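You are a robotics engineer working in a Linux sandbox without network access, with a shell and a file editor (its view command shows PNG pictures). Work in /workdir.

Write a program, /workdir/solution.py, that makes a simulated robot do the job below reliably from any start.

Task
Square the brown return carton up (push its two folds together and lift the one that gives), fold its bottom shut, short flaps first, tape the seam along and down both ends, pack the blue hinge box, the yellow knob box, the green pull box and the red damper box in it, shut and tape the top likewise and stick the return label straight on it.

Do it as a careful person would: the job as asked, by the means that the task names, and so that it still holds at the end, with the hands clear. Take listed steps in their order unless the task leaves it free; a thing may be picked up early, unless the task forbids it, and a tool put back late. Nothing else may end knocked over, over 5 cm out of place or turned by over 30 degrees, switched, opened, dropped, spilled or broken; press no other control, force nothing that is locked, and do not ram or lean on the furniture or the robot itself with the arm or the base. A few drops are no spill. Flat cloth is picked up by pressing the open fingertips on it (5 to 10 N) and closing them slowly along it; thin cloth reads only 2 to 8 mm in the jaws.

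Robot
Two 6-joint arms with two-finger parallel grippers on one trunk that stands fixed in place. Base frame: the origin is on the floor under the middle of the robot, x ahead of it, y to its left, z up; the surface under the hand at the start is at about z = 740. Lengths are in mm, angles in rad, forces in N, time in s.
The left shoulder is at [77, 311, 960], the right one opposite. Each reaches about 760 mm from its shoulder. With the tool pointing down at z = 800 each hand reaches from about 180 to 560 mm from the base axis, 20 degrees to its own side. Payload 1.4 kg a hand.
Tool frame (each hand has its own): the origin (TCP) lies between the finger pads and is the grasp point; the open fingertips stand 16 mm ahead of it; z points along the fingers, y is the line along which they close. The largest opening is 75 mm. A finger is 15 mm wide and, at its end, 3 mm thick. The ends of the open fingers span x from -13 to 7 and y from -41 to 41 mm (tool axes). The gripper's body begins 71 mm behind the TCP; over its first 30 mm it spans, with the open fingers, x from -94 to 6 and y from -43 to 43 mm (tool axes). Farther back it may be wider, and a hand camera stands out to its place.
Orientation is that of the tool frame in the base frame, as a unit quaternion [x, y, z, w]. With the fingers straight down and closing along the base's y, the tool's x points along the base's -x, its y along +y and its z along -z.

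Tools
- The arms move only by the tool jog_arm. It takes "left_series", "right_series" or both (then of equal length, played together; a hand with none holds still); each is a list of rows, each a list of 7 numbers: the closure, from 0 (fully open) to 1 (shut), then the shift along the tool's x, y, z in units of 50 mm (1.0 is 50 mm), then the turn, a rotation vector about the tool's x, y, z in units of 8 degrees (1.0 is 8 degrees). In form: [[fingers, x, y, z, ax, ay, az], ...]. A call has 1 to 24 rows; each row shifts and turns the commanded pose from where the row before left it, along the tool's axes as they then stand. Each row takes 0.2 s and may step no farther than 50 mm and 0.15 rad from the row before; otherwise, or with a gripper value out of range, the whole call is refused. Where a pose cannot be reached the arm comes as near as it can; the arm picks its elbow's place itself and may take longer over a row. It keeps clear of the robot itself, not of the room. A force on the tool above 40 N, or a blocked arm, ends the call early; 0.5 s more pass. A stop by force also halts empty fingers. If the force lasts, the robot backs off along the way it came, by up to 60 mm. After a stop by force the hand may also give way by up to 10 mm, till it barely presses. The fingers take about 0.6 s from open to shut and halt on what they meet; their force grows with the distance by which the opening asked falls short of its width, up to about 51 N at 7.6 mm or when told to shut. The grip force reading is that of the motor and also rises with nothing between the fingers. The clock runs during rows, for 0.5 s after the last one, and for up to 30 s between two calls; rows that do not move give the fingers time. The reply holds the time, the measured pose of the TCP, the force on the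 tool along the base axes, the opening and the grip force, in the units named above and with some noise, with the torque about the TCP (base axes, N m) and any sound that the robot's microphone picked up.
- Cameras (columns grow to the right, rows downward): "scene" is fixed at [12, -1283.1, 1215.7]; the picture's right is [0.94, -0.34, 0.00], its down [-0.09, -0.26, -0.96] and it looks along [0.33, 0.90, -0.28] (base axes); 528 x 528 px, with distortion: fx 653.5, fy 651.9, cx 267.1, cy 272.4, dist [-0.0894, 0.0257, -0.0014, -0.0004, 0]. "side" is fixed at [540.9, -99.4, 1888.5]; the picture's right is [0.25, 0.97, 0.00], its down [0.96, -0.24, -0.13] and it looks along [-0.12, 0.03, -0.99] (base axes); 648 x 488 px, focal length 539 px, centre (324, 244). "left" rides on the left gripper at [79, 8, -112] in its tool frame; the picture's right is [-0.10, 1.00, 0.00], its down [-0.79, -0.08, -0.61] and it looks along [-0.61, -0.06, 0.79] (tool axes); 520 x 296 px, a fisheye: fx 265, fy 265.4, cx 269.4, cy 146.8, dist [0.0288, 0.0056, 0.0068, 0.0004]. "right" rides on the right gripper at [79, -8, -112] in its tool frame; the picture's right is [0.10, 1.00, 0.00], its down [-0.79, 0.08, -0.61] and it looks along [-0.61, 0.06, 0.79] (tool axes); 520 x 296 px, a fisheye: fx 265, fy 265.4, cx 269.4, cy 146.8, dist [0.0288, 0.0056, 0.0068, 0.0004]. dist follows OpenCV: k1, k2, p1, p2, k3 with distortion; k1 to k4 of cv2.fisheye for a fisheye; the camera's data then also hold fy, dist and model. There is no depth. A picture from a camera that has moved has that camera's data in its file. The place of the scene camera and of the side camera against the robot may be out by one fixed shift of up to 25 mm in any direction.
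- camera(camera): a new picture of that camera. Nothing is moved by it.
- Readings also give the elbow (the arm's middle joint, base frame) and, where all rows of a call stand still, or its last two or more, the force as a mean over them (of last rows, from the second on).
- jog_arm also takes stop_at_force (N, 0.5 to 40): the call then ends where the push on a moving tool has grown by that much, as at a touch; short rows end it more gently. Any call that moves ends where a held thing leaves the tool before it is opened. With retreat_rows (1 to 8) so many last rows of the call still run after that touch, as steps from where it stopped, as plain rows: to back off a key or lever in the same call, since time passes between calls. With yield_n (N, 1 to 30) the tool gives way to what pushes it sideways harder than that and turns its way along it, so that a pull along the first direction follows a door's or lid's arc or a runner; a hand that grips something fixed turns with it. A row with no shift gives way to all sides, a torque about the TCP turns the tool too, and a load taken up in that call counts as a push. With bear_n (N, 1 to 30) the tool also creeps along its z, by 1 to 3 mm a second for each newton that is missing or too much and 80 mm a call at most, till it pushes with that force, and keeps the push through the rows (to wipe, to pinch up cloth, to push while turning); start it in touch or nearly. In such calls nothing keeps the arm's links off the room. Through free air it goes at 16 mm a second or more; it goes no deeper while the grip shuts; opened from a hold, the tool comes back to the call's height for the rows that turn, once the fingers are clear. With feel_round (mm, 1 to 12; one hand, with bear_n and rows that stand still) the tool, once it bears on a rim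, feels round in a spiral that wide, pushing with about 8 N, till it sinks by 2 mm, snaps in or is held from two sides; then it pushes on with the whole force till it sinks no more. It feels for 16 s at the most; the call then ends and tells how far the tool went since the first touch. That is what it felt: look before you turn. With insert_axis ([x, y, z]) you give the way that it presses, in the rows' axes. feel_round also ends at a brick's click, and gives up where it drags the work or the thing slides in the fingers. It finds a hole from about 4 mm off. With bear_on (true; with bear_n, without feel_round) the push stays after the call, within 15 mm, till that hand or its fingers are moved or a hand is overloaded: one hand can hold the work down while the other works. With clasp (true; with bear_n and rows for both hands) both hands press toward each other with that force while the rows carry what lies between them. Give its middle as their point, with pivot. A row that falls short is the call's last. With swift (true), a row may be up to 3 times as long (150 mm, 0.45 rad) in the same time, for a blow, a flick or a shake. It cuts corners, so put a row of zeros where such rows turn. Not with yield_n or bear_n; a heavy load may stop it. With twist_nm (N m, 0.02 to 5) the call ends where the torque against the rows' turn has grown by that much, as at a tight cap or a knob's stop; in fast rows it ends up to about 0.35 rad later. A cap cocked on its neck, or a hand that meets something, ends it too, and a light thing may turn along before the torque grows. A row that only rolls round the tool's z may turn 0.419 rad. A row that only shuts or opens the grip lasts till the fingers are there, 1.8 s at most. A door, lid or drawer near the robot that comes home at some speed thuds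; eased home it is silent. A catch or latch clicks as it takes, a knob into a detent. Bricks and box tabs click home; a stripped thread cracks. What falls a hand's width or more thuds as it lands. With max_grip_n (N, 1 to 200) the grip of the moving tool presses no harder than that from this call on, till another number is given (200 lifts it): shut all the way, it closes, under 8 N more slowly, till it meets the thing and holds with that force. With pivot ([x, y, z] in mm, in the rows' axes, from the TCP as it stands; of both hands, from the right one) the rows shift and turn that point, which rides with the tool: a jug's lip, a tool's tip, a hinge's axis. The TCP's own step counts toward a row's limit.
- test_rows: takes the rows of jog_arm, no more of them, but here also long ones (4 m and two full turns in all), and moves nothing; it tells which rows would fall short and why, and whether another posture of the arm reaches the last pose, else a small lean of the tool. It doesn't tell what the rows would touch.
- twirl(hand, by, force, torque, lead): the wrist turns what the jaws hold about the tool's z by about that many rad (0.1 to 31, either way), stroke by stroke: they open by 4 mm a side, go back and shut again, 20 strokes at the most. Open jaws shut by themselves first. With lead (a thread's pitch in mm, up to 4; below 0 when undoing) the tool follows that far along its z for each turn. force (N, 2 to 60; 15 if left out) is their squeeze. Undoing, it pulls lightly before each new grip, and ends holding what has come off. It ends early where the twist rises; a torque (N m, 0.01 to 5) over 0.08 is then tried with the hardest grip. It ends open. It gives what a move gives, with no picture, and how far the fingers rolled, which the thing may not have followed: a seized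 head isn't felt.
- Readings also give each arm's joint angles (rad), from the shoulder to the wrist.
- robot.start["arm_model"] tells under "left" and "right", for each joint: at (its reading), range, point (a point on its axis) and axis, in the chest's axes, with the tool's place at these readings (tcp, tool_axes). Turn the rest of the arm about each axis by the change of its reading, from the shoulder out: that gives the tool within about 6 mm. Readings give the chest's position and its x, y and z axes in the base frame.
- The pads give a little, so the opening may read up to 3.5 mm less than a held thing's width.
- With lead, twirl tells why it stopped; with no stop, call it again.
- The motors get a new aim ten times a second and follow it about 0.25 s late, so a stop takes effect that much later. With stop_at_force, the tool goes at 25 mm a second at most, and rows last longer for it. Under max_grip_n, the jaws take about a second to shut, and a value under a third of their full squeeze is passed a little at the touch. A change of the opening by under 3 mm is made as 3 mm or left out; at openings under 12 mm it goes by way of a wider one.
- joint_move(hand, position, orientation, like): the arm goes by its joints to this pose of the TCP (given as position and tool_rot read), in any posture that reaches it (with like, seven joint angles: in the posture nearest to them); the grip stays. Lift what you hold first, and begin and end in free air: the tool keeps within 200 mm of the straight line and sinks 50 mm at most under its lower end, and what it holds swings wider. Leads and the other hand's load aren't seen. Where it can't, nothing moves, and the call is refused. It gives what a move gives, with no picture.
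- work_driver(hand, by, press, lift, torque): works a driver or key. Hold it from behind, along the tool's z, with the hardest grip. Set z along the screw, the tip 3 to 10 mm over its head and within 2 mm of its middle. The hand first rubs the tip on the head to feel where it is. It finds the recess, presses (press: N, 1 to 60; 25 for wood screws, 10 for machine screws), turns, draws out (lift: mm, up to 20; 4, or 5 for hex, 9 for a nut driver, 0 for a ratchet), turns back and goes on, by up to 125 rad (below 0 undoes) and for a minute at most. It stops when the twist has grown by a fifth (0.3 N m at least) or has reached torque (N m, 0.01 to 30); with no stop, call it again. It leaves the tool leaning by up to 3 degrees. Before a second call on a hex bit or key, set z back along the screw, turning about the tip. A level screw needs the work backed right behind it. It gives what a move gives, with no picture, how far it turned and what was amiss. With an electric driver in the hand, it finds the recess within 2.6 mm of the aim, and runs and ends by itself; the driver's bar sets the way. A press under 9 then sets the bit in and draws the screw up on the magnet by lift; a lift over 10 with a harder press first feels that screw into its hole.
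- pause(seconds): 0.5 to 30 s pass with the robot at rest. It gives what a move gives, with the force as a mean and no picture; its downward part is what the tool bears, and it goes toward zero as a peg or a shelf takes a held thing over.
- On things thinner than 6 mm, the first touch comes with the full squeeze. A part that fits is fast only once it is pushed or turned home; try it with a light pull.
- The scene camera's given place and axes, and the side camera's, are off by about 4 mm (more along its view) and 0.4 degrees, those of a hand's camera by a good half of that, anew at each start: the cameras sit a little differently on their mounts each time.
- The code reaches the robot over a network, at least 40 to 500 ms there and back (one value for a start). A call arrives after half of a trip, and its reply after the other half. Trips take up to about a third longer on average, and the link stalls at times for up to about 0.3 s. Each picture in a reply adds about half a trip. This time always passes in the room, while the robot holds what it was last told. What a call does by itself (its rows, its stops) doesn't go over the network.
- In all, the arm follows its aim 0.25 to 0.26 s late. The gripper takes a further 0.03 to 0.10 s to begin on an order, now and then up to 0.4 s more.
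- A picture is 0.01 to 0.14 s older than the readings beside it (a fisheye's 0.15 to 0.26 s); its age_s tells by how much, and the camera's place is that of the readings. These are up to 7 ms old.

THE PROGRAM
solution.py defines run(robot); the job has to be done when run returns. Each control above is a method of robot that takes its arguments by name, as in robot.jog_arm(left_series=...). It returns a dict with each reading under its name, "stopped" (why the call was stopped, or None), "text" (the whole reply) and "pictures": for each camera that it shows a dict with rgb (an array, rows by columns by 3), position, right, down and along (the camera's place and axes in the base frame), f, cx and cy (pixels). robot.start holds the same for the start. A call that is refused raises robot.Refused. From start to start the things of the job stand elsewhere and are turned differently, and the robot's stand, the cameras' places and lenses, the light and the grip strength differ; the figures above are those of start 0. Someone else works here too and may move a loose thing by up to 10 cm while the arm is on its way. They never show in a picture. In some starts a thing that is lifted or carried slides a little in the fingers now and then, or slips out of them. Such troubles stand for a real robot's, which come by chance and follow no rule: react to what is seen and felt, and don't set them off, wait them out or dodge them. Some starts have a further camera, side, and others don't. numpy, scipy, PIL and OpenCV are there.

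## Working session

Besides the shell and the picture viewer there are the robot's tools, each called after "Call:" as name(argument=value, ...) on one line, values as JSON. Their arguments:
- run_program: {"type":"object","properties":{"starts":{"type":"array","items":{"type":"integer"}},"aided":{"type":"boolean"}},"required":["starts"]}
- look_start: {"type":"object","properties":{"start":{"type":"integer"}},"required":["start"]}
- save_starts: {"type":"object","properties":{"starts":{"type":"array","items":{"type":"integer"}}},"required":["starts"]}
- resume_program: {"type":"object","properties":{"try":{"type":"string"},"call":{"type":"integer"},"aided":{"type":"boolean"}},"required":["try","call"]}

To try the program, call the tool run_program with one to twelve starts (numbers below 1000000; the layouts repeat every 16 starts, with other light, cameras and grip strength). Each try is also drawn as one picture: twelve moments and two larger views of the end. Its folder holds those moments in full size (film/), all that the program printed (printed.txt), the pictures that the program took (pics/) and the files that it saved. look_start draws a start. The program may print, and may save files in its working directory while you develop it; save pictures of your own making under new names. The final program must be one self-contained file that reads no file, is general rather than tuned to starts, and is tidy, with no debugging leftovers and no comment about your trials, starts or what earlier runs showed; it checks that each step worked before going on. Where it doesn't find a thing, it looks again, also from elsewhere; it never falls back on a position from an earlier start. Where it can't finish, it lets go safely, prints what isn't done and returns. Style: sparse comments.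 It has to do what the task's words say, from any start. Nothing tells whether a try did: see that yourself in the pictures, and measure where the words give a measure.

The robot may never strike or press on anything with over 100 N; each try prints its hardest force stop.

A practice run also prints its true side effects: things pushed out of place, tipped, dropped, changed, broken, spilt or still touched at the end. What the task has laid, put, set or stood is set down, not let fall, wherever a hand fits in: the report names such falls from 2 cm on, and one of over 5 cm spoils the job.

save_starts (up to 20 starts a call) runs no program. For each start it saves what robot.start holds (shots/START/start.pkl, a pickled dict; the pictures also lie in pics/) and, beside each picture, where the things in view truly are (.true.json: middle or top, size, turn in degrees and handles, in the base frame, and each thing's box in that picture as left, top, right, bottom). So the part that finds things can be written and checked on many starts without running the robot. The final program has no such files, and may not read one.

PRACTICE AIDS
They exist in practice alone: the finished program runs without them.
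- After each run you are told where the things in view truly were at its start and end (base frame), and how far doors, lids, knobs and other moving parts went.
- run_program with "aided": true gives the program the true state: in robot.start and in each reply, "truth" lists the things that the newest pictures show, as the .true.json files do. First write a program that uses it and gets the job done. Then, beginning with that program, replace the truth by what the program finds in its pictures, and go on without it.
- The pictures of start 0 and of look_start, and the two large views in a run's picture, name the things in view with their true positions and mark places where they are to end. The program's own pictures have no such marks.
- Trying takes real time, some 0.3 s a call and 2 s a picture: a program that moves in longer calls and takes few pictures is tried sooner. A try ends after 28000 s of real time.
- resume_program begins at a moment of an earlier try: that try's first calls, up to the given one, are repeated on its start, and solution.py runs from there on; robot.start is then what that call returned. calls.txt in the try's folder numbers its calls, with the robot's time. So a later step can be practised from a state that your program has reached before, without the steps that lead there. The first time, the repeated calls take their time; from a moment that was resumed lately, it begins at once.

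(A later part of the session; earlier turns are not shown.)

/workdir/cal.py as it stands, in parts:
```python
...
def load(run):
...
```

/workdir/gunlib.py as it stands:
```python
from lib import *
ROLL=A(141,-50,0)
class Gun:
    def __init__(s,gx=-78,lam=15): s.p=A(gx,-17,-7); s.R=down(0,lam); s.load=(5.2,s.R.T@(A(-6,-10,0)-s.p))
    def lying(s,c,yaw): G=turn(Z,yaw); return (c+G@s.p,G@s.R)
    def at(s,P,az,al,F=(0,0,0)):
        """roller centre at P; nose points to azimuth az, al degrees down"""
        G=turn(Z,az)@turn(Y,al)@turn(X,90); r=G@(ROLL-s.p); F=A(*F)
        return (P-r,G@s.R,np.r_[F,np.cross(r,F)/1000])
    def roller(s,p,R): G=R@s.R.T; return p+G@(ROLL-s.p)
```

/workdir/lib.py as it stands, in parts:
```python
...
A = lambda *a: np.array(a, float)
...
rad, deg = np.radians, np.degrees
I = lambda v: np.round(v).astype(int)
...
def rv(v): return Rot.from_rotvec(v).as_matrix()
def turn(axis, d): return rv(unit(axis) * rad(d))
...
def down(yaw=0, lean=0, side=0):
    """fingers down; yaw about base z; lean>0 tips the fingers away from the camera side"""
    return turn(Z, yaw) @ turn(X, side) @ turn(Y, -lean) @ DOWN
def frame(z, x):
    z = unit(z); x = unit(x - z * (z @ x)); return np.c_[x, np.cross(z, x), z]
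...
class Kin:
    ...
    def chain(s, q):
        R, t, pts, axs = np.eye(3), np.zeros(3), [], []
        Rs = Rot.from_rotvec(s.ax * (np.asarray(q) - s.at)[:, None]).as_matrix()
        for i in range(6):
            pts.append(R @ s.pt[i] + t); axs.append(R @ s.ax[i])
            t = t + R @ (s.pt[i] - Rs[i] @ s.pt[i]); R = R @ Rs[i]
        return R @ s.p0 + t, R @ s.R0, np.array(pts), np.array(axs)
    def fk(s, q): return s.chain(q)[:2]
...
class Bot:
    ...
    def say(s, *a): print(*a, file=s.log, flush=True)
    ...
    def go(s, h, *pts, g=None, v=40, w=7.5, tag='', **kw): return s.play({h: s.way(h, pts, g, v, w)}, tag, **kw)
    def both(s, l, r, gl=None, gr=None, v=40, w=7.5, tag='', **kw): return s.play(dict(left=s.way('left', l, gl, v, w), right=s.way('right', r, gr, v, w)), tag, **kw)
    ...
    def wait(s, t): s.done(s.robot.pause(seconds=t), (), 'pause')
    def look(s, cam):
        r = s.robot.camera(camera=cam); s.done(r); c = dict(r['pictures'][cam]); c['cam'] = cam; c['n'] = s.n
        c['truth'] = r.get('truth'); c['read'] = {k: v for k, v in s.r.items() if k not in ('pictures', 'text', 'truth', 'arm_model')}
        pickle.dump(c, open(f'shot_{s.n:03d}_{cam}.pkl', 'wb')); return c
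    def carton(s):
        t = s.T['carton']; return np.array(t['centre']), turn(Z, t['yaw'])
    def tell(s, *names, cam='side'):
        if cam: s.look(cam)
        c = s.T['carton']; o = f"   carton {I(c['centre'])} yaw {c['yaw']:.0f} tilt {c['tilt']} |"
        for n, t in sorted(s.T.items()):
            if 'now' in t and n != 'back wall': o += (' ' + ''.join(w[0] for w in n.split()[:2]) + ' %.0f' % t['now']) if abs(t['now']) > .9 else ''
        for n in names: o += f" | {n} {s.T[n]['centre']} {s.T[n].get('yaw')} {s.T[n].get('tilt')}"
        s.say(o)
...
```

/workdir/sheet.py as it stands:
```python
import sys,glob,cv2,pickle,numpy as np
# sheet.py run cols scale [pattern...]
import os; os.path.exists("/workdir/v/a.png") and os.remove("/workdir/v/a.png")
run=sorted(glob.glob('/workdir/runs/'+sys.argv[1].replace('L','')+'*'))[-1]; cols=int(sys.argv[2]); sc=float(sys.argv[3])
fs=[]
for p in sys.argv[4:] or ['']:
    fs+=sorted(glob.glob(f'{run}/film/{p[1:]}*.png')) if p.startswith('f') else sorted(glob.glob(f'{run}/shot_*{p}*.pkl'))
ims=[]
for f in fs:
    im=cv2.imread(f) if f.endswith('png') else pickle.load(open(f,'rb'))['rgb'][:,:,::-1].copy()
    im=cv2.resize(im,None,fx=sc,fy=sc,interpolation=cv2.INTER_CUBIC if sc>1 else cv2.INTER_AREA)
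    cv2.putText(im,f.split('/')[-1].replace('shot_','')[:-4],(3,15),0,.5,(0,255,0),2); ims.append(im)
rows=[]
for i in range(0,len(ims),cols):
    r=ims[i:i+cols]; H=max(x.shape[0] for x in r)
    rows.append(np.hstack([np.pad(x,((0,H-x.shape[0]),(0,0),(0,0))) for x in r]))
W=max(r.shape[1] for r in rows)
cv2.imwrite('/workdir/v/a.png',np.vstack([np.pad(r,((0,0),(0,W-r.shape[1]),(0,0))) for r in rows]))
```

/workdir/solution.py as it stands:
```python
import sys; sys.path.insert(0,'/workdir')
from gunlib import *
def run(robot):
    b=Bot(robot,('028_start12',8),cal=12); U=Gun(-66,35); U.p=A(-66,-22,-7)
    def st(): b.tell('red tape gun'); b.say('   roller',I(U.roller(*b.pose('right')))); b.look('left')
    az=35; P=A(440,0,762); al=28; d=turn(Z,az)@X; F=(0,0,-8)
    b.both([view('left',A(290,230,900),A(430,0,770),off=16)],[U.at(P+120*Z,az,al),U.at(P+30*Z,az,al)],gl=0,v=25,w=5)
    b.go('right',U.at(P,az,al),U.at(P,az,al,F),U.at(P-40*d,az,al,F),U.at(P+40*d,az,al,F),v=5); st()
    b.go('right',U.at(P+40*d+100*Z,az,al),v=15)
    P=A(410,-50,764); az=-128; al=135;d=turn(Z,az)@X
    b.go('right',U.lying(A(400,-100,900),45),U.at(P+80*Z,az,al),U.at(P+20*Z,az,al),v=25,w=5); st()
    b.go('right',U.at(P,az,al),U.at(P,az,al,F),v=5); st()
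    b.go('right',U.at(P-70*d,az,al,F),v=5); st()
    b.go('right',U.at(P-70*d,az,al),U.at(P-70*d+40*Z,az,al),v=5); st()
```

View /workdir/v/a.png

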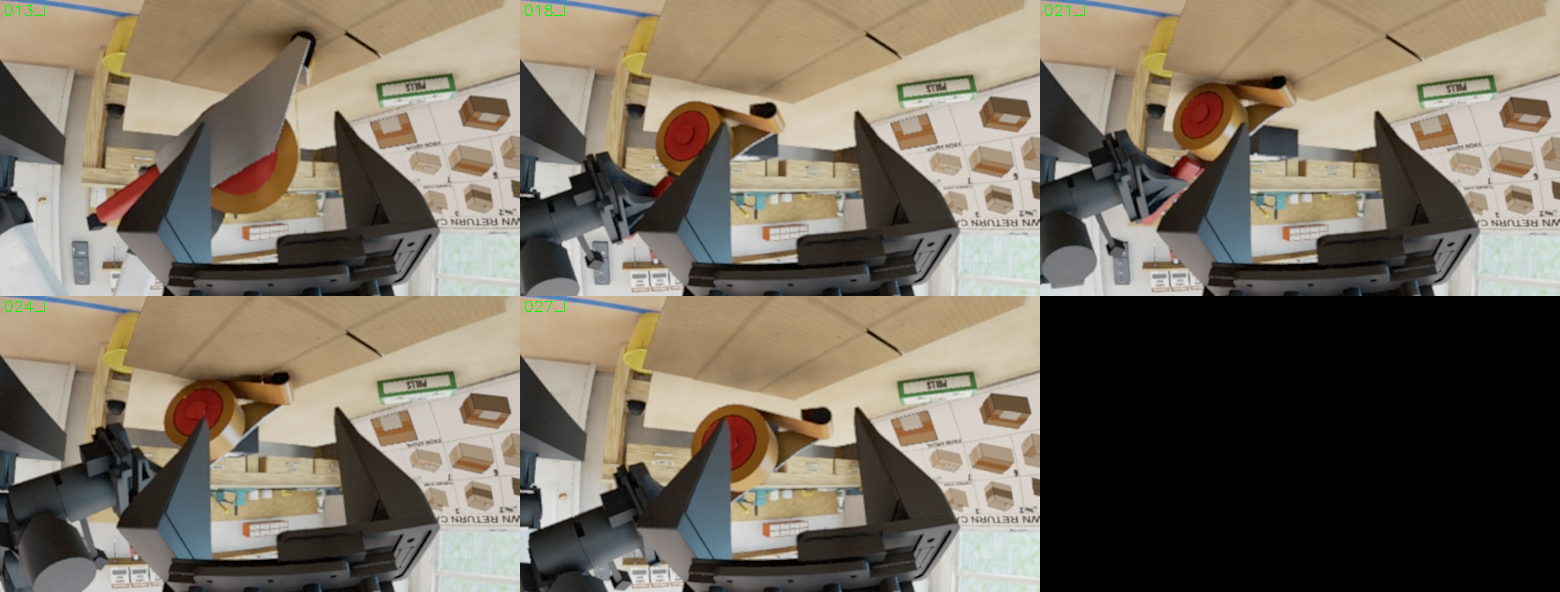

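```bash
cd /workdir
cat exp_square.py; cat runs/026_start12/solution.py; cat runs/026_start12/log.txt | tail -32; cat dry.py
```

```text
import sys; sys.path.insert(0,'/workdir')
from lib import *
def run(robot):
    b=Bot(robot,('015_start12',2),cal=12); b.tell()
    c,C=b.carton(); c[2]=740; yaw=b.T['carton']['yaw']
    W=lambda x,y,z:c+C@A(x,y,z)
    tip=lambda p,R,F=(0,0,0):(p-R@A(0,-3,15),R,C@A(*F))
    one=lambda p,R,F=(0,0,0):(p-R@A(0,-39,16),R,C@A(*F))
    RL=down(yaw,0,25)
    b.go('left',tip(W(75,-140,60),RL),tip(W(75,-140,5),RL),g=1); b.go('left',tip(W(75,-110,5),RL),tip(W(75,-120,5),RL),v=8); b.tell()
    c,C=b.carton(); c[2]=740; yaw=b.T['carton']['yaw']; RL=down(yaw,0,35)
    b.go('left',tip(W(0,-139,11),RL)); b.go('left',tip(W(0,-139,0),RL,(0,0,-2)),v=3)
    h=lambda:(b.pose('left')[0]+b.pose('left')[1]@A(0,-3,15))[2]-740
    z0=h(); b.say('z0',z0)
    b.go('left',tip(W(0,-139,z0+8),RL),tip(W(0,-136,z0+5),RL),v=3); b.say(h()-z0)
    b.go('left',tip(W(0,-119,z0+4.5),RL),v=3); b.say(h()-z0); b.tell(); b.look('left')
    b.go('left',tip(W(0,-119,z0+3),RL,(0,0,-8)),v=3); b.say(h()-z0); b.tell(); b.look('left')
    c,C=b.carton(); c[2]=740; yaw=b.T['carton']['yaw']
    RR=down(yaw+90,0,42); y=-105
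    b.go('right',one(W(280,y,50),RR),g=0); b.go('right',one(W(275,y,10),RR)); b.go('right',one(W(275,y,0),RR,(0,0,-1)),v=4)
    b.go('right',one(W(252,y,0),RR,(-1,0,-1)),v=4); b.tell()
    def arc(t):
        a=rad(t); r=150-10-12*min(1,t/50); return one(W(110+r*np.cos(a)+3*np.sin(a),y,r*np.sin(a)),RR,(-1.,0,2*np.cos(a)))
    t0=0
    for t in (15,30,50,70,90,105):
        b.go('right',*[arc(u) for u in np.linspace(t0,t,5)[1:]],v=8); b.tell(); t0=t
    b.go('right',one(W(110,y,128),RR),one(W(130,y,135),RR),v=8); b.tell(); b.wait(3); b.tell()
import sys; sys.path.insert(0,'/workdir')
from lib import *
def run(robot):
    b=Bot(robot,('024_start12',31),cal=12); b.tell()
    c,C=b.carton(); c[2]=740; yaw=b.T['carton']['yaw']
    W=lambda x,y,z:c+C@A(x,y,z)
    one=lambda p,R,F=(0,0,0):(p-R@A(0,-39,16),R,C@A(*F))
    RR=down(yaw+90,0,42); y=-105
    def arc(t,o=3,f=-1,y=y):
        a=rad(t); r=128; return one(W(110+r*np.cos(a)+o*np.sin(a),y,r*np.sin(a)-o*np.cos(a)),RR,(f,0,0))
    t0=105
    for t,hold in ((110,20),(120,0),(120,20),(130,0),(130,20)):
        b.go('right',*[arc(u) for u in np.linspace(t0,t,6)],v=15); b.tell(cam='right')
        if hold: b.wait(hold)
        b.go('right',*[arc(u,o=8,f=0) for u in np.linspace(t,50,12)],v=15); b.tell(cam='right'); t0=50
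        b.wait(3); b.tell(cam='right')
   carton [445 134 742] yaw -95 tilt 0 | lw 103 rb 6 rw 103
33  r [336  90 901] lag [ 0 -3  2] [0 0 0] F [-3 -4  0] o 75  
   carton [445 134 742] yaw -95 tilt 0 | lw 109 rb 6 rw 109
36  r [325 -38 870] lag [ 0 -1 -1] [0 0 0] F [1 1 0] o 75  
   carton [445 134 742] yaw -95 tilt 0 | lw 60 rb 1 rw 60
   carton [445 134 742] yaw -95 tilt 0 | lw 60 rb 1 rw 60
40  r [338 111 892] lag [ 0 -2  2] [0 0 0] F [ 0 -2  0] o 75  
   carton [445 134 742] yaw -95 tilt 0 | lw 120 rb 3 rw 120
42  r [324 -38 867] lag [ 0 -1 -4] [0 0 0] F [0 0 0] o 75  
   carton [445 134 742] yaw -95 tilt 0 | lw 65 rb 1 rw 65
   carton [445 134 742] yaw -95 tilt 0 | lw 65 rb 1 rw 65
46  r [338 112 893] lag [ 0 -1  2] [0 0 0] F [-1 -4  0] o 75  
   carton [445 134 742] yaw -95 tilt 0 | lw 120 rb 2 rw 120
49  r [324 -36 870] lag [-1  0 -1] [0 0 0] F [0 1 0] o 75  
   carton [446 134 742] yaw -95 tilt 0 | lw 70 rb 1 rw 70
   carton [446 134 742] yaw -95 tilt 0 | lw 70 rb 1 rw 70
53  r [338 121 891] lag [ -1 -11  13] [0 1 1] F [ 0 -9  6] o 75  
    ['the left forearm leant on so: ']
   carton [446 134 742] yaw -95 tilt 0 | lw 123 rb 2 rw 123
55  r [324 -35 871] lag [0 1 0] [0 1 0] F [1 0 1] o 75  
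    ['the left forearm leant on so: ']
   carton [446 134 742] yaw -95 tilt 0 | bb 2 lw 72 rb 2 rw 72
   carton [446 134 742] yaw -95 tilt 0 | bb 2 lw 72 rb 2 rw 72
59  r [338 121 891] lag [ -1 -10  13] [0 1 1] F [ 0 -9  6] o 75  
    ['the left forearm leant on so: ']
   carton [446 134 742] yaw -95 tilt 0 | bb 2 lw 124 rb 2 rw 124
    ['the left forearm leant on so: ']
62  r [324 -35 873] lag [0 1 2] [1 0 0] F [2 0 0] o 75  
    ['the left forearm leant on so: ']
   carton [446 135 742] yaw -95 tilt 0 | bb 2 lw 75 rb 2 rw 75
   carton [446 135 742] yaw -95 tilt 0 | bb 2 lw 74 rb 2 rw 74
import sys,re,runpy,os,glob,shutil
from lib import *
src=open('/workdir/solution.py').read()
class Mock:
    class Refused(Exception): pass
    def __init__(s):
        m=re.search(r"Bot\(robot, ?\('(\w+)', ?(\d+)\)",src); s.n=0
        if m:
            s0=pickle.load(open(f'/workdir/runs/{m[1]}/s0.pkl','rb')); H=[x for x in pickle.load(open(f'/workdir/runs/{m[1]}/state.pkl','rb')) if x['n']<=int(m[2])][-1]
            s.raw=dict(H['raw']); s.start=dict(s0); s.start['truth']=list(H.get('T',{}).values()) or s0['truth']; s.qq=H.get('q')
        else:
            s0=pickle.load(open(sorted(glob.glob(f'/workdir/runs/*_start{sys.argv[1]}/s0.pkl'))[0],'rb')); s.start=dict(s0); s.qq=None
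            s.raw={h:(np.array(s0[h+'_position']),Rot.from_quat(s0[h+'_tool_rot']).as_matrix()) for h in ('left','right')}
        s.k={h:Kin(s0['arm_model'][h],np.array(s0['chest position'])) for h in s.raw}; s.q=s.qq or {h:s.k[h].at for h in s.raw}
        s.start=s.reply()
    def reply(s):
        r=dict(s.start); r['text']=''; r['stopped']=None
        for h in s.raw:
            s.q[h],e=s.k[h].ik(*s.raw[h],s.q[h]); r[h+'_position']=s.raw[h][0]; r[h+'_tool_rot']=Rot.from_matrix(s.raw[h][1]).as_quat(); r[h+'_joint angles']=np.insert(s.q[h],2,0)
            if e>2: print('raw unreachable',s.n,h,round(e))
        return r
    def jog_arm(s,left_series=None,right_series=None,**kw):
        s.n+=1
        for h,rows in (('left',left_series),('right',right_series)):
            for w in rows or []:
                w=np.array(w); p,R=s.raw[h]; s.raw[h]=(p+R@w[1:4]*50,R@rv(rad(w[4:]*8)))
                if np.linalg.norm(w[1:4])>1 or rad(8*np.linalg.norm(w[4:]))>.15: print('ROW TOO LONG',s.n,h,w)
                s.q[h],e=s.k[h].ik(*s.raw[h],s.q[h])
        return s.reply()
    def joint_move(s,hand,position,orientation,**kw): s.raw[hand]=(np.array(position),Rot.from_quat(orientation).as_matrix()); return s.reply()
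    def pause(s,seconds): s.n+=1; return s.reply()
    def camera(s,camera): s.n+=1; return dict(text='',stopped=None,pictures=s.start['pictures'])
shutil.rmtree('/tmp/dry',ignore_errors=True); os.makedirs('/tmp/dry'); os.chdir('/tmp/dry')
runpy.run_path('/workdir/solution.py')['run'](Mock())
L=open('log.txt').read().split('\n')
for i,l in enumerate(L):
    if 'UNRE' in l or 'HIT' in l: print(l,'<',L[min(i+1,len(L)-1)][:14])
print('dry ok')
```

```bash
cd /workdir && cat > t.py <<'E'
from gunlib import *
s0=pickle.load(open('runs/015_start12/s0.pkl','rb'))
k=Kin(s0['arm_model']['right'],np.array(s0['chest position']))
p,R,pts,ax=k.chain(A(0,rad(90),rad(90),0,rad(90),0))
print(p,R,pts,ax,sep='\n')
p,R,pts,ax=k.chain(A(0,0,rad(90),0,rad(90),0))
print(p,R,pts,ax,sep='\n')
print(deg(k.rng))
E
python3 t.py
```

```text
[ 360.  -300.2  474.6]
[[-1.  0. -0.]
 [ 0.  1. -0.]
 [ 0. -0. -1.]]
[[  59.9 -300.1  919. ]
 [  79.9 -300.1  959.9]
 [ 343.9 -300.1  959.9]
 [ 403.9 -300.1  715. ]
 [ 443.5 -300.1  640.9]
 [ 404.  -300.1  605.7]]
[[ 0.  0.  1.]
 [ 0.  1.  0.]
 [ 0.  1. -0.]
 [ 0.  1.  0.]
 [-1.  0.  0.]
 [-0. -0. -1.]]
[ 565.2 -300.2 1240. ]
[[-0.  0.  1.]
 [ 0.  1. -0.]
 [-1.  0. -0.]]
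[[  59.9 -300.1  919. ]
 [  79.9 -300.1  959.9]
 [  79.9 -300.1 1223.9]
 [ 324.8 -300.1 1283.9]
 [ 398.9 -300.1 1323.5]
 [ 434.1 -300.1 1284. ]]
[[ 0.  0.  1.]
 [ 0.  1.  0.]
 [ 0.  1.  0.]
 [ 0.  1. -0.]
 [-0.  0. -1.]
 [ 1. -0. -0.]]
[[-148.  173.]
 [ -88.  118.]
 [   2.  175.]
 [ -88.   88.]
 [   2.  178.]
 [-118.  118.]]
```

```bash
cd /workdir && cat >> lib.py <<'E'
RNG = rad(A([-148, 173], [-88, 118], [2, 175], [-88, 88], [2, 178], [-118, 118]))
def cik(h, p, R):
    """closed-form joints and the least margin (deg) to a joint's end"""
    W = p + R @ A(-44, 0, -166.3) - A(60, 300 if h == 'left' else -300, 960)
    q0 = np.arctan2(W[1], W[0]); L = turn(Z, -deg(q0)) @ R; z = L[:, 2]
    pitch = np.arctan2(-z[2], z[0]); side = np.arcsin(np.clip(z[1], -1, 1))
    r, u = np.hypot(*W[:2]) - 20 - 74.1 * np.cos(pitch), W[2] + 74.1 * np.sin(pitch); d = np.hypot(r, u)
    c = (d * d + 264**2 - 252.2**2) / (2 * d * 264); e = (264**2 + 252.2**2 - d * d) / (2 * 264 * 252.2)
    q1 = np.pi / 2 - np.arctan2(u, r) - np.arccos(np.clip(c, -1, 1)); q2 = np.pi - np.arccos(np.clip(e, -1, 1)) + rad(13.76)
    q3 = (pitch - (q1 + q2 - np.pi / 2) + np.pi) % (2 * np.pi) - np.pi
    M = (rv(Y * pitch) @ rv(Z * side) @ A([0, 0, 1], [0, 1, 0], [-1, 0, 0])).T @ L
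    q = A(q0, q1, q2, q3, np.pi / 2 - side, np.arctan2(M[1, 0], M[0, 0]))
    return q, min(deg(np.minimum(q - RNG[:, 0], RNG[:, 1] - q)).min(), (516.2 - d) / 2)
E
cat > t.py <<'E'
from gunlib import *
s0=pickle.load(open('runs/015_start12/s0.pkl','rb'))
k=Kin(s0['arm_model']['right'],np.array(s0['chest position']))
for q in ([20,30,100,20,50,40],[-30,60,70,-40,140,-100]):
    q=rad(q); print(deg(q), deg(cik('right',*k.fk(q))[0]))
E
python3 t.py
```

```text
[ 20.  30. 100.  20.  50.  40.] [ 20.  30. 100.  20.  50.  40.]
[ -30.   60.   70.  -40.  140. -100.] [ -30.    60.    70.1  -40.   140.  -100. ]
```

```bash
cd /workdir && cat > t.py <<'E'
from gunlib import *
import itertools
def score(U,c,az,a1,a2):
    d=turn(Z,az)@X; m=99
    for top in (844,920):
        for s,z,al in ((125,-30,a1),(125,12,a1),(-125,12,a2),(-125,-45,a2)):
            p,R,_=U.at(A(*c,top+z)+s*d,az,al); m=min(m,cik('right',p,R)[1])
            W=p+R@A(-44,0,-166)
            if W[2]<950 and W[0]<180: m=min(m,-1)
            if m<-5: return m
    return m
for a1,a2 in ((85,40),(70,45),(60,60)):
 for lam in (15,35,50):
  U=Gun(-66,lam); print('a',a1,a2,'lam',lam,end=': ')
  for az in (0,15,30,45,60,75,90):
    r=max((round(score(U,c,az,a1,a2)),c) for c in itertools.product((360,400,440,480),range(-250,200,50)))
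    if r[0]>0: print(az,r,end=' ')
  print()
E
time python3 t.py
```

```text
a 85 40 lam 15: 
a 85 40 lam 35: 
a 85 40 lam 50: 
a 70 45 lam 15: 0 (7, (440, -150)) 15 (5, (400, -50)) 
a 70 45 lam 35: 0 (6, (400, -150)) 15 (3, (360, -50)) 
a 70 45 lam 50: 15 (1, (360, -50)) 
a 60 60 lam 15: 0 (11, (480, -150)) 15 (13, (360, -50)) 30 (12, (360, 50)) 
a 60 60 lam 35: 0 (22, (440, -150)) 15 (23, (400, -50)) 30 (14, (360, 50)) 
a 60 60 lam 50: 0 (20, (440, -150)) 15 (20, (400, -50)) 30 (14, (360, 0)) 
real	0m1.154s
user	0m1.151s
sys	0m0.061s
```

```bash
cd /workdir && cat > t.py <<'E'
from gunlib import *
import itertools
def score(h,U,c,az,a1,a2,tops):
    d=turn(Z,az)@X; m=99
    for top in tops:
        for s,z,al in ((125,-30,a1),(125,12,a1),(-125,12,a2),(-125,-45,a2)):
            p,R,_=U.at(A(*c,top+z)+s*d,az,al); m=min(m,cik(h,p,R)[1])
            W=p+R@A(-44,0,-166)
            if W[2]<950 and W[0]<180: m=min(m,-1)
            if m<0: return m
    return m
a1,a2=85,40
for tops in ((844,),(920,)):
 for lam in (10,20,35,50):
  U=Gun(-50,lam); print('top',tops,'lam',lam,end=': ')
  for az in (-15,0,15,30,45):
    r=max((round(score('right',U,c,az,a1,a2,tops)),c) for c in itertools.product((340,370,400,440),range(-250,200,20)))
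    if r[0]>0: print(az,r,end=' ')
  print()
for h in ('right','left'):
 for lam in (-20,0,20,40):
  U=Gun(-60,0); U.R=down(180,lam); print(h,'reversed lam',lam,end=': ')
  for az in range(-180,180,30):
    r=max((round(score(h,U,c,az,a1,a2,(844,920))),c) for c in itertools.product((380,430,480),range(-250,251,50)))
    if r[0]>0: print(az,r,end=' ')
  print()
for h in ('right','left'):
 for lam in (-20,0,20,40):
  U=Gun(-60,lam); print(h,'normal lam',lam,end=': ')
  for az in range(-180,180,15):
    r=max((round(score(h,U,c,az,a1,a2,(844,920))),c) for c in itertools.product((380,430,480),range(-250,251,50)))
    if r[0]>0: print(az,r,end=' ')
  print()
E
time python3 t.py
```

```text
top (844,) lam 10: 
top (844,) lam 20: 
top (844,) lam 35: 
top (844,) lam 50: 
top (920,) lam 10: -15 (2, (400, -230)) 0 (2, (400, -130)) 15 (2, (340, -50)) 
top (920,) lam 20: -15 (3, (440, -190)) 0 (3, (400, -110)) 15 (3, (340, -10)) 
top (920,) lam 35: 
top (920,) lam 50: 
right reversed lam -20: -90 (23, (480, -250)) -60 (37, (480, -200)) -30 (39, (380, 50)) 
right reversed lam 0: -120 (9, (430, -250)) -90 (27, (480, -250)) -60 (37, (480, 0)) -30 (37, (380, 200)) 0 (9, (380, 150)) 
right reversed lam 20: -60 (3, (480, 100)) -30 (18, (480, 200)) 
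right reversed lam 40: -30 (1, (480, 200)) 
left reversed lam -20: -120 (37, (430, 0)) -90 (39, (480, 150)) -60 (15, (480, 250)) 
left reversed lam 0: -150 (36, (380, -100)) -120 (31, (480, 150)) -90 (17, (480, 250)) -60 (1, (480, 250)) 
left reversed lam 20: -150 (16, (380, -250)) -120 (5, (480, -150)) 
left reversed lam 40: 
right normal lam -20: 
right normal lam 0: 
right normal lam 20: 
right normal lam 40: 
left normal lam -20: 
left normal lam 0: 
left normal lam 20: 
left normal lam 40: 
real	0m2.359s
user	0m2.537s
sys	0m0.020s
```

```bash
cd /workdir
cat > fliplib.py <<'E'
from lib import *
def clamp(h, c, C, at, F=0, gap=0, kap=30, phi=15):
    """C: columns forward, left, up at the start of the flip; at=(forward, up) offset of the contact"""
    s = 1 if h == 'left' else -1; n = -s * Y; f = turn(Y, phi) @ X
    R = C @ frame(np.cos(rad(kap)) * n + np.sin(rad(kap)) * f, -f)
    P = c + C @ A(at[0], s * (113.5 + gap), at[1]); r = R @ A(6, 0, 16); w = F * C @ n
    return (P - r, R, np.r_[w, np.cross(r, w) / 1000])
def flip(b, c, C, at, c1, yaw1, h0, h1, F=6, n=12):
    P = {h: [] for h in b.g}; y0 = deg(np.arctan2(C[1, 0], C[0, 0]))
    for t in np.linspace(0, 1, n + 1):
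        a = rad(90 * t); q = c + (c1 - c) * t; q[2] = 752 + h0 * np.cos(a) + h1 * np.sin(a)
        for h in P: P[h].append(clamp(h, q, turn(Z, y0 + (yaw1 - y0) * t) @ turn(Y, 90 * t), at, F))
    for h in P: P[h].append(clamp(h, A(*c1[:2], 740 + h1), turn(Z, yaw1) @ turn(Y, 90), at, F))
    b.both(P['left'], P['right'], v=15, w=5)
def parts(b, *names):
    b.say('   ', {n: I(b.T[n]['centre']).tolist() for n in names if n in b.T})
E
cat > solution.py <<'E'
import sys; sys.path.insert(0,'/workdir')
from fliplib import *
def run(robot):
    b=Bot(robot,('024_start12',31),cal=12); b.tell()
    c,C=b.carton(); c[2]=740; yaw=b.T['carton']['yaw']
    W=lambda x,y,z:c+C@A(x,y,z)
    one=lambda p,R,F=(0,0,0):(p-R@A(0,-39,16),R,C@A(*F))
    RR=down(yaw+90,0,42); y=-105
    def arc(t,o=3,f=-1,y=y):
        a=rad(t); r=128; return one(W(110+r*np.cos(a)+o*np.sin(a),y,r*np.sin(a)-o*np.cos(a)),RR,(f,0,0))
    b.go('right',*[arc(u) for u in np.linspace(105,117,3)],v=15)
    b.go('right',*[arc(u,o=8,f=0) for u in np.linspace(117,50,8)],one(W(260,y,130),RR),v=15)
    p,R=b.cmd['left'][:2]
    b.go('left',(p+5*Z,R),(p-15*C@Y+10*Z,R),(p-15*C@Y+C@A(-120,0,100),R),v=15); b.tell()
    K=turn(Z,yaw+90); m=W(0,0,78); at=(0,28); sh=C@X*40
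    b.both([clamp('left',m+60*Z,K,at,gap=10),clamp('left',m,K,at,gap=0)],[clamp('right',m+sh+40*Z,K,at,gap=40),clamp('right',m+sh,K,at,gap=25)],gl=.33,gr=.33); b.tell()
    m=m+sh/2
    b.both([clamp('left',m,K,at),clamp('left',m,K,at,6)],[clamp('right',m,K,at),clamp('right',m,K,at,6)],v=8); b.tell(); b.look('scene')
    flip(b,m,K,at,A(430,60,0),0,78,127); b.tell(); b.look('scene')
    m=A(430,60,867); K=turn(Y,90)
    b.both([clamp('left',m,K,at),clamp('left',m,K,at,gap=40)],[clamp('right',m,K,at),clamp('right',m,K,at,gap=40)],v=10); b.tell(); b.look('scene')
    parts(b,'carton','back wall','left wall','right wall')
E
python3 dry.py 12 2>&1 | tail
```

```text
   UNREACHABLE right [413.6 -67.8 866.7] 4.6 [  23.   81.  249. -154.   84.  168.] < 37  l [440 262
   UNREACHABLE right [414.9 -52.9 846.7] 19.5 [  28.   90.  244. -154.   88.  169.] < 39  l [432 230
dry ok
```

```bash
cd /workdir && cat > t.py <<'E'
from fliplib import *
import itertools
def path(h,c,yaw,c1,yaw1,at,h0,h1,kap,phi):
    for t in np.linspace(0,1,5):
        a=rad(90*t); q=c+(c1-c)*t; q[2]=740+h0*np.cos(a)+h1*np.sin(a)
        yield clamp(h,q,turn(Z,yaw+(yaw1-yaw)*t)@turn(Y,90*t),at,kap=kap,phi=phi)
for c,yaw in ((A(445,114,818),-5),(A(445,0,818),0),(A(445,200,818),0),(A(480,50,818),0)):
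 for c1 in (A(430,0,0),A(430,60,0),A(430,140,0)):
  o=''
  for h in ('left','right'):
    r=max((round(min(cik(h,p,R)[1] for p,R,_ in path(h,c,yaw,c1,0,(0,28),78,127,kap,phi))),kap,phi) for kap in (15,20,30,40) for phi in range(-10,60,5))
    o+=f' {h} {r}'
  print(c,c1,o)
E
python3 t.py
```

```text
[445. 114. 818.] [430.   0.   0.]  left (18, 40, 20) right (9, 40, 25)
[445. 114. 818.] [430.  60.   0.]  left (17, 40, 15) right (5, 40, 25)
[445. 114. 818.] [430. 140.   0.]  left (8, 40, 10) right (-4, 40, 25)
[445.   0. 818.] [430.   0.   0.]  left (20, 30, 25) right (20, 30, 25)
[445.   0. 818.] [430.  60.   0.]  left (14, 20, 15) right (14, 40, 30)
[445.   0. 818.] [430. 140.   0.]  left (3, 40, 15) right (0, 40, 45)
[445. 200. 818.] [430.   0.   0.]  left (15, 40, 25) right (8, 40, 15)
[445. 200. 818.] [430.  60.   0.]  left (11, 40, 20) right (6, 40, 10)
[445. 200. 818.] [430. 140.   0.]  left (8, 40, 10) right (-4, 40, 15)
[480.  50. 818.] [430.   0.   0.]  left (21, 40, 20) right (20, 30, 25)
[480.  50. 818.] [430.  60.   0.]  left (17, 30, 15) right (13, 40, 30)
[480.  50. 818.] [430. 140.   0.]  left (6, 40, 10) right (0, 40, 45)
```

```bash
cd /workdir && sed -i 's/kap=30, phi=15/kap=38, phi=23/' fliplib.py && sed -i 's/A(430,60,/A(430,20,/g' solution.py && python3 dry.py 12
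```

```text
dry ok
```

Call:
resume_program(try="024_start12", call=31, aided=true)

```text
start 12: the program ran to its end; ended at 77 s after 18 calls; force stops 0; side effects: none; picture: runs/032_start12/film.png
truly, at the start (base frame, mm): brown return carton middle [430.0, 133.0, 742.0], turned -94.0 degrees; blue hinge box middle [457.0, 318.0, 759.0], turned 5.0 degrees; brown return carton inside top [386.0, 137.0, 818.0], turned -94.0 degrees; yellow knob box middle [555.0, 435.0, 759.0], turned 135.0 degrees; green pull box middle [685.0, 58.0, 755.0], turned -119.0 degrees; red damper box middle [673.0, 280.0, 754.0], turned -76.0 degrees; return label middle [547.0, -405.0, 815.0], turned -90.0 degrees; brown return carton back bottom flap middle [330.0, -9.0, 751.0], turned to 0.0 degrees (shut 90.0, open 0.0); brown return carton back wall middle [418.0, -16.0, 751.0], turned to 178.0 degrees (shut 90.0, open 0.0); brown return carton left bottom flap middle [348.0, 175.0, 748.0], turned to 0.0 degrees (shut 90.0, open 0.0); brown return carton left wall middle [433.0, 168.0, 748.0], turned to 2.0 degrees (shut 90.0, open 0.0); brown return carton front bottom flap middle [341.0, 140.0, 742.0], turned to 0.0 degrees (shut 90.0, open 0.0); brown return carton back top flap middle [507.0, -23.0, 751.0], turned to 0.0 degrees (shut 90.0, open 0.0); brown return carton left top flap middle [517.0, 162.0, 748.0], turned to 0.0 degrees (shut 90.0, open 0.0); brown return carton front top flap middle [519.0, 126.0, 742.0], turned to 0.0 degrees (shut 90.0, open 0.0); red tape gun middle [545.0, -205.0, 769.0], turned 24.0 degrees
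truly, at the end (base frame, mm): brown return carton middle [462.0, 238.0, 742.0], turned -91.0 degrees; blue hinge box middle [459.0, 378.0, 759.0], turned -2.0 degrees; brown return carton inside top [417.0, 239.0, 818.0], turned -91.0 degrees; yellow knob box middle [555.0, 435.0, 759.0], turned 135.0 degrees; green pull box middle [685.0, 58.0, 755.0], turned -119.0 degrees; red damper box middle [673.0, 280.0, 754.0], turned -76.0 degrees; return label middle [547.0, -405.0, 815.0], turned -90.0 degrees; brown return carton back wall middle [459.0, 112.0, 827.0], turned to 147.0 degrees (shut 90.0, open 0.0); brown return carton back top flap middle [547.0, 110.0, 827.0], turned to 0.1 degrees (shut 90.0, open 0.0); brown return carton left wall middle [463.0, 286.0, 786.0], turned to 33.0 degrees (shut 90.0, open 0.0); brown return carton back bottom flap middle [370.0, 114.0, 828.0], turned to -0.4 degrees (shut 90.0, open 0.0); brown return carton left top flap middle [548.0, 284.0, 786.0], turned to 0.0 degrees (shut 90.0, open 0.0); red tape gun middle [546.0, -206.0, 769.0], turned 23.0 degrees; brown return carton right wall middle [457.0, 64.0, 783.0], turned to 33.0 degrees (shut 90.0, open 0.0); brown return carton left bottom flap middle [378.0, 288.0, 786.0], turned to 0.2 degrees (shut 90.0, open 0.0); brown return carton front top flap middle [551.0, 236.0, 742.0], turned to 0.1 degrees (shut 90.0, open 0.0)
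truly, parts that move: brown return carton back bottom flap turns from 90 (shut) to 0 (open) degrees: 0 at the start, -0.4 to 0 on the way, -0.4 at the end; brown return carton back wall turns from 90 (shut) to 0 (open) degrees: 178 at the start, 64.7 to 178 on the way, 147 at the end; brown return carton left bottom flap turns from 90 (shut) to 0 (open) degrees: 0 at the start, 0 to 0.2 on the way, 0.2 at the end; brown return carton left wall turns from 90 (shut) to 0 (open) degrees: 2 at the start, 2 to 115.3 on the way, 33 at the end; brown return carton front bottom flap turns from 90 (shut) to 0 (open) degrees: 0 at the start, -0.2 to 0 on the way, 0 at the end; brown return carton back top flap turns from 90 (shut) to 0 (open) degrees: 0 at the start, 0 to 0.1 on the way, 0.1 at the end; brown return carton left top flap turns from 90 (shut) to 0 (open) degrees: 0 at the start, 0 to 0 on the way, 0 at the end; brown return carton front top flap turns from 90 (shut) to 0 (open) degrees: 0 at the start, 0 to 0.1 on the way, 0.1 at the end
```

```bash
cd /workdir && ./ll && python3 sheet.py L 3 .8 scene
```

```text
 carton [445 134 742] yaw -95 tilt 0 | lw 103 rb 6 rw 103
33 r [337 105 897] lag [0 -2 3] [0 0 0] F [0 -2 0] o 75 
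34 r [317 -99 905] lag [-2 -2 -3] [0 1 0] F [-1 0 -2] o 75 
35 l [307 262 852] lag [-1 -1 -3] [0 1 0] F [0 -1 -1] o 0 
 carton [445 134 742] yaw -95 tilt 0 | lw 55 rb 1 rw 55
38 l [451 263 848] lag [0 -1 0] [0 0 0] F [-1 1 1] o 51 
38 r [428 -62 857] lag [5 -3 9] [1 -2 -1] F [0 0 2] o 50 
 carton [448 188 742] yaw -93 tilt 0 | lw 38 rb 1 rw 38
40 l [444 232 847] lag [-6 -12 -1] [-1 1 -2] F [1 1 0] o 51 
40 r [419 -1 855] lag [-8 14 7] [1 -1 3] F [-1 0 0] o 50 
 carton [451 238 742] yaw -92 tilt 0 | lw 31 rb 1 rw 31
44 l [458 135 878] lag [-2 -15 7] [-2 -1 -1] F [0 1 0] o 51 
44 r [457 -97 881] lag [-3 13 9] [2 -1 1] F [0 0 0] o 50 
 carton [451 238 742] yaw -91 tilt 0 | lw 33 rb 1 rw 33
47 l [461 189 873] lag [1 -1 2] [0 0 0] F [-3 -2 1] o 51 
47 r [460 -151 875] lag [0 -1 3] [0 0 0] F [-3 2 0] o 50 
 carton [451 238 742] yaw -91 tilt 0 | lw 33 rb 1 rw 33
 {'carton': [451, 238, 742], 'back wall': [448, 112, 827], 'left wall': [452, 286, 786], 'right wall': [446, 64, 783]}
```

View /workdir/v/a.png

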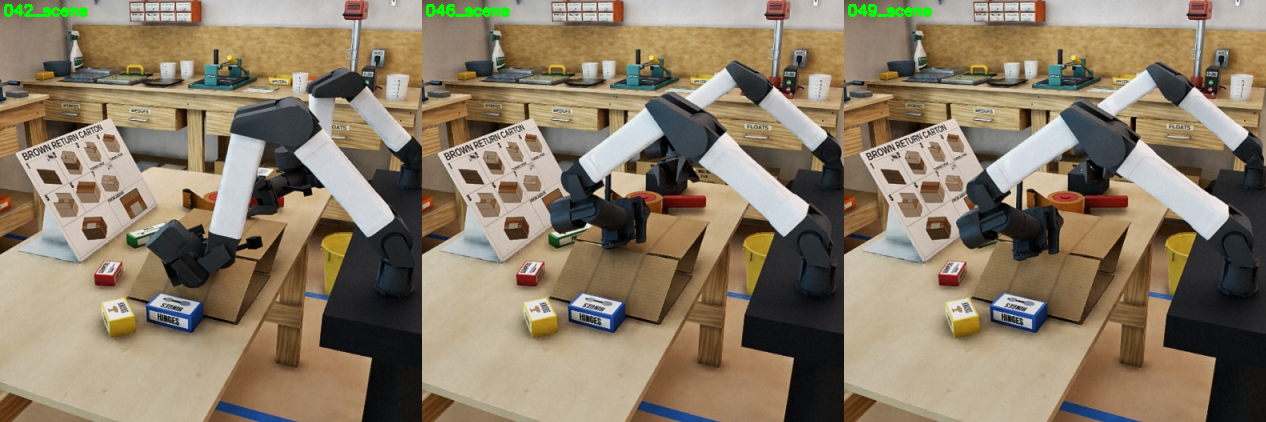

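```bash
cd /workdir && cat > solution.py <<'E'
import sys; sys.path.insert(0,'/workdir')
from fliplib import *
def run(robot):
    b=Bot(robot,('024_start12',31),cal=12); b.tell()
    c,C=b.carton(); c[2]=740; yaw=b.T['carton']['yaw']
    W=lambda x,y,z:c+C@A(x,y,z)
    one=lambda p,R,F=(0,0,0):(p-R@A(0,-39,16),R,C@A(*F))
    RR=down(yaw+90,0,42); y=-105
    def arc(t,o=3,f=0,y=y):
        a=rad(t); r=128; return one(W(110+r*np.cos(a)+o*np.sin(a),y,r*np.sin(a)-o*np.cos(a)),RR,(-f*np.sin(a),0,f*np.cos(a)))
    p,R,w=b.cmd['left']; t=p+R@A(6,-3,15); R=turn(C@Y,-25)@R
    b.go('left',(t-R@A(6,-3,15),R,w),w=4); b.tell()
    b.go('right',*[arc(u,f=3) for u in np.linspace(105,135,6)],v=15); b.tell(); b.wait(20); b.tell()
    b.go('right',*[arc(u,o=8) for u in np.linspace(135,60,10)],one(W(230,y,130),RR),v=15); b.tell(); b.wait(5); b.tell()
    b.go('left',(t-R@A(6,-3,15),R),(t-R@A(6,-3,15)+5*Z,R),(p-25*C@Y+20*Z,R),(p-25*C@Y+C@A(-140,0,100),R),v=15); b.tell()
    K=turn(Z,yaw+90); m=W(0,0,78)+C@X*25; at=(0,37)
    b.both([clamp('left',m+60*Z,K,at,gap=40),clamp('left',m,K,at,gap=30)],[clamp('right',m+40*Z,K,at,gap=40),clamp('right',m,K,at,gap=35)],gl=.45,gr=.45); b.tell()
    b.both([clamp('left',m,K,at),clamp('left',m,K,at,6)],[clamp('right',m,K,at),clamp('right',m,K,at,6)],v=8); b.tell(); b.look('scene')
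    flip(b,m,K,at,A(430,20,0),0,78,127); b.tell(); b.look('scene')
    m=A(430,20,867); K=turn(Y,90)
    b.both([clamp('left',m,K,at),clamp('left',m,K,at,gap=40)],[clamp('right',m,K,at),clamp('right',m,K,at,gap=40)],v=10); b.tell(); b.look('scene')
    parts(b,'carton','back wall','left wall','right wall')
E
python3 dry.py 12 2>&1 | tail
```

```text
dry ok
```

Call:
resume_program(try="024_start12", call=31, aided=true)

```text
start 12: the program ran to its end; ended at 109 s after 25 calls; force stops 0; side effects: return carton back is still touched; picture: runs/033_start12/film.png
truly, at the start (base frame, mm): brown return carton middle [430.0, 133.0, 742.0], turned -94.0 degrees; blue hinge box middle [457.0, 318.0, 759.0], turned 5.0 degrees; brown return carton inside top [386.0, 137.0, 818.0], turned -94.0 degrees; yellow knob box middle [555.0, 435.0, 759.0], turned 135.0 degrees; green pull box middle [685.0, 58.0, 755.0], turned -119.0 degrees; red damper box middle [673.0, 280.0, 754.0], turned -76.0 degrees; return label middle [547.0, -405.0, 815.0], turned -90.0 degrees; brown return carton back bottom flap middle [330.0, -9.0, 751.0], turned to 0.0 degrees (shut 90.0, open 0.0); brown return carton back wall middle [418.0, -16.0, 751.0], turned to 178.0 degrees (shut 90.0, open 0.0); brown return carton left bottom flap middle [348.0, 175.0, 748.0], turned to 0.0 degrees (shut 90.0, open 0.0); brown return carton left wall middle [433.0, 168.0, 748.0], turned to 2.0 degrees (shut 90.0, open 0.0); brown return carton front bottom flap middle [341.0, 140.0, 742.0], turned to 0.0 degrees (shut 90.0, open 0.0); brown return carton back top flap middle [507.0, -23.0, 751.0], turned to 0.0 degrees (shut 90.0, open 0.0); brown return carton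 left top flap middle [517.0, 162.0, 748.0], turned to 0.0 degrees (shut 90.0, open 0.0); brown return carton front top flap middle [519.0, 126.0, 742.0], turned to 0.0 degrees (shut 90.0, open 0.0); red tape gun middle [545.0, -205.0, 769.0], turned 24.0 degrees
truly, at the end (base frame, mm): brown return carton middle [498.0, 94.0, 742.0], turned -94.0 degrees; blue hinge box middle [458.0, 318.0, 759.0], turned 4.0 degrees; brown return carton inside top [454.0, 96.0, 819.0], turned -94.0 degrees; yellow knob box middle [555.0, 435.0, 759.0], turned 135.0 degrees; green pull box middle [685.0, 58.0, 755.0], turned -119.0 degrees; red damper box middle [673.0, 280.0, 754.0], turned -76.0 degrees; return label middle [547.0, -405.0, 815.0], turned -90.0 degrees; brown return carton back wall middle [498.0, 97.0, 895.0], turned to 88.8 degrees (shut 90.0, open 0.0); brown return carton left wall middle [506.0, 207.0, 819.0], turned to 91.2 degrees (shut 90.0, open 0.0); brown return carton back bottom flap middle [410.0, 103.0, 896.0], turned to -0.4 degrees (shut 90.0, open 0.0); brown return carton left bottom flap middle [421.0, 212.0, 819.0], turned to 1.0 degrees (shut 90.0, open 0.0); brown return carton back top flap middle [587.0, 91.0, 895.0], turned to 0.1 degrees (shut 90.0, open 0.0); brown return carton right wall middle [491.0, -16.0, 819.0], turned to 91.2 degrees (shut 90.0, open 0.0); brown return carton left top flap middle [590.0, 201.0, 819.0], turned to 0.0 degrees (shut 90.0, open 0.0); red tape gun middle [546.0, -206.0, 769.0], turned 23.0 degrees; brown return carton right bottom flap middle [406.0, -10.0, 819.0], turned to 1.4 degrees (shut 90.0, open 0.0)
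truly, parts that move: brown return carton back bottom flap turns from 90 (shut) to 0 (open) degrees: 0 at the start, -0.5 to 0 on the way, -0.4 at the end; brown return carton back wall turns from 90 (shut) to 0 (open) degrees: 178 at the start, 45 to 178 on the way, 88.8 at the end; brown return carton left bottom flap turns from 90 (shut) to 0 (open) degrees: 0 at the start, 0 to 1.1 on the way, 1 at the end; brown return carton left wall turns from 90 (shut) to 0 (open) degrees: 2 at the start, 2 to 135 on the way, 91.2 at the end; brown return carton front bottom flap turns from 90 (shut) to 0 (open) degrees: 0 at the start, -1.1 to 0.1 on the way, 0.1 at the end; brown return carton back top flap turns from 90 (shut) to 0 (open) degrees: 0 at the start, 0 to 0.1 on the way, 0.1 at the end; brown return carton left top flap turns from 90 (shut) to 0 (open) degrees: 0 at the start, 0 to 0 on the way, 0 at the end; brown return carton front top flap turns from 90 (shut) to 0 (open) degrees: 0 at the start, 0 to 0.5 on the way, 0.5 at the end
```

```bash
cd /workdir && ./ll && python3 sheet.py L 3 .8 scene
```

```text
 carton [445 134 742] yaw -95 tilt 0 | lw 103 rb 6 rw 103
33 l [310 151 754] lag [-4 3 -2] [1 0 0] F [-2 0 11] o 0 
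 carton [445 134 742] yaw -95 tilt 0 | lw 103 rb 5 rw 103
35 r [339 139 870] lag [-1 -1 0] [0 0 0] F [-2 -3 3] o 75 
 carton [445 134 742] yaw -95 tilt 0 | fb -1 lb 1 lw 135 rb 4 rw 135
 carton [445 134 742] yaw -95 tilt 0 | fb -1 lb 1 lw 135 rb 4 rw 135
39 r [322 -69 907] lag [0 -2 -1] [0 0 0] F [1 2 0] o 75 
 carton [445 134 742] yaw -95 tilt 0 | lb 1 lw 93 rb 2 rw 93
 carton [445 134 742] yaw -95 tilt 0 | lb 1 lw 93 rb 2 rw 93
43 l [301 282 853] lag [0 -1 -1] [0 0 0] F [0 -1 -2] o 0 
 carton [446 134 742] yaw -95 tilt 0 | lb 1 lw 92 rb 2 rw 92
45 l [452 268 857] lag [0 -1 0] [0 0 0] F [0 -2 0] o 42 
45 r [425 -56 860] lag [1 -1 3] [0 0 0] F [-1 -1 1] o 41 
 carton [473 140 742] yaw -105 tilt 0 | lw 82 rb 1 rw 82
47 l [450 238 858] lag [0 -1 1] [0 0 0] F [1 6 0] o 42 
47 r [435 -23 864] lag [9 -3 7] [1 -1 -2] F [0 -7 2] o 41 
 carton [468 104 742] yaw -102 tilt 0 | lb 1 lw 92 rb 1 rw 92
51 l [473 126 906] lag [4 -24 34] [-7 -2 0] F [0 -3 6] o 41 
51 r [467 -96 880] lag [-2 13 9] [2 -1 1] F [1 0 -1] o 41 
 carton [487 93 742] yaw -94 tilt 0 | lb 1 lw 69 rb 1 rw 69
54 l [478 182 915] lag [9 -8 43] [-6 -2 2] F [-4 0 10] o 41 
54 r [470 -152 875] lag [1 -2 4] [0 0 0] F [-3 0 -1] o 41 
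 carton [487 94 742] yaw -94 tilt 0 | lb 1 lw 91 rb 1 rw 91
 {'carton': [487, 94, 742], 'back wall': [487, 97, 895], 'left wall': [495, 207, 819], 'right wall': [480, -16, 819]}
```

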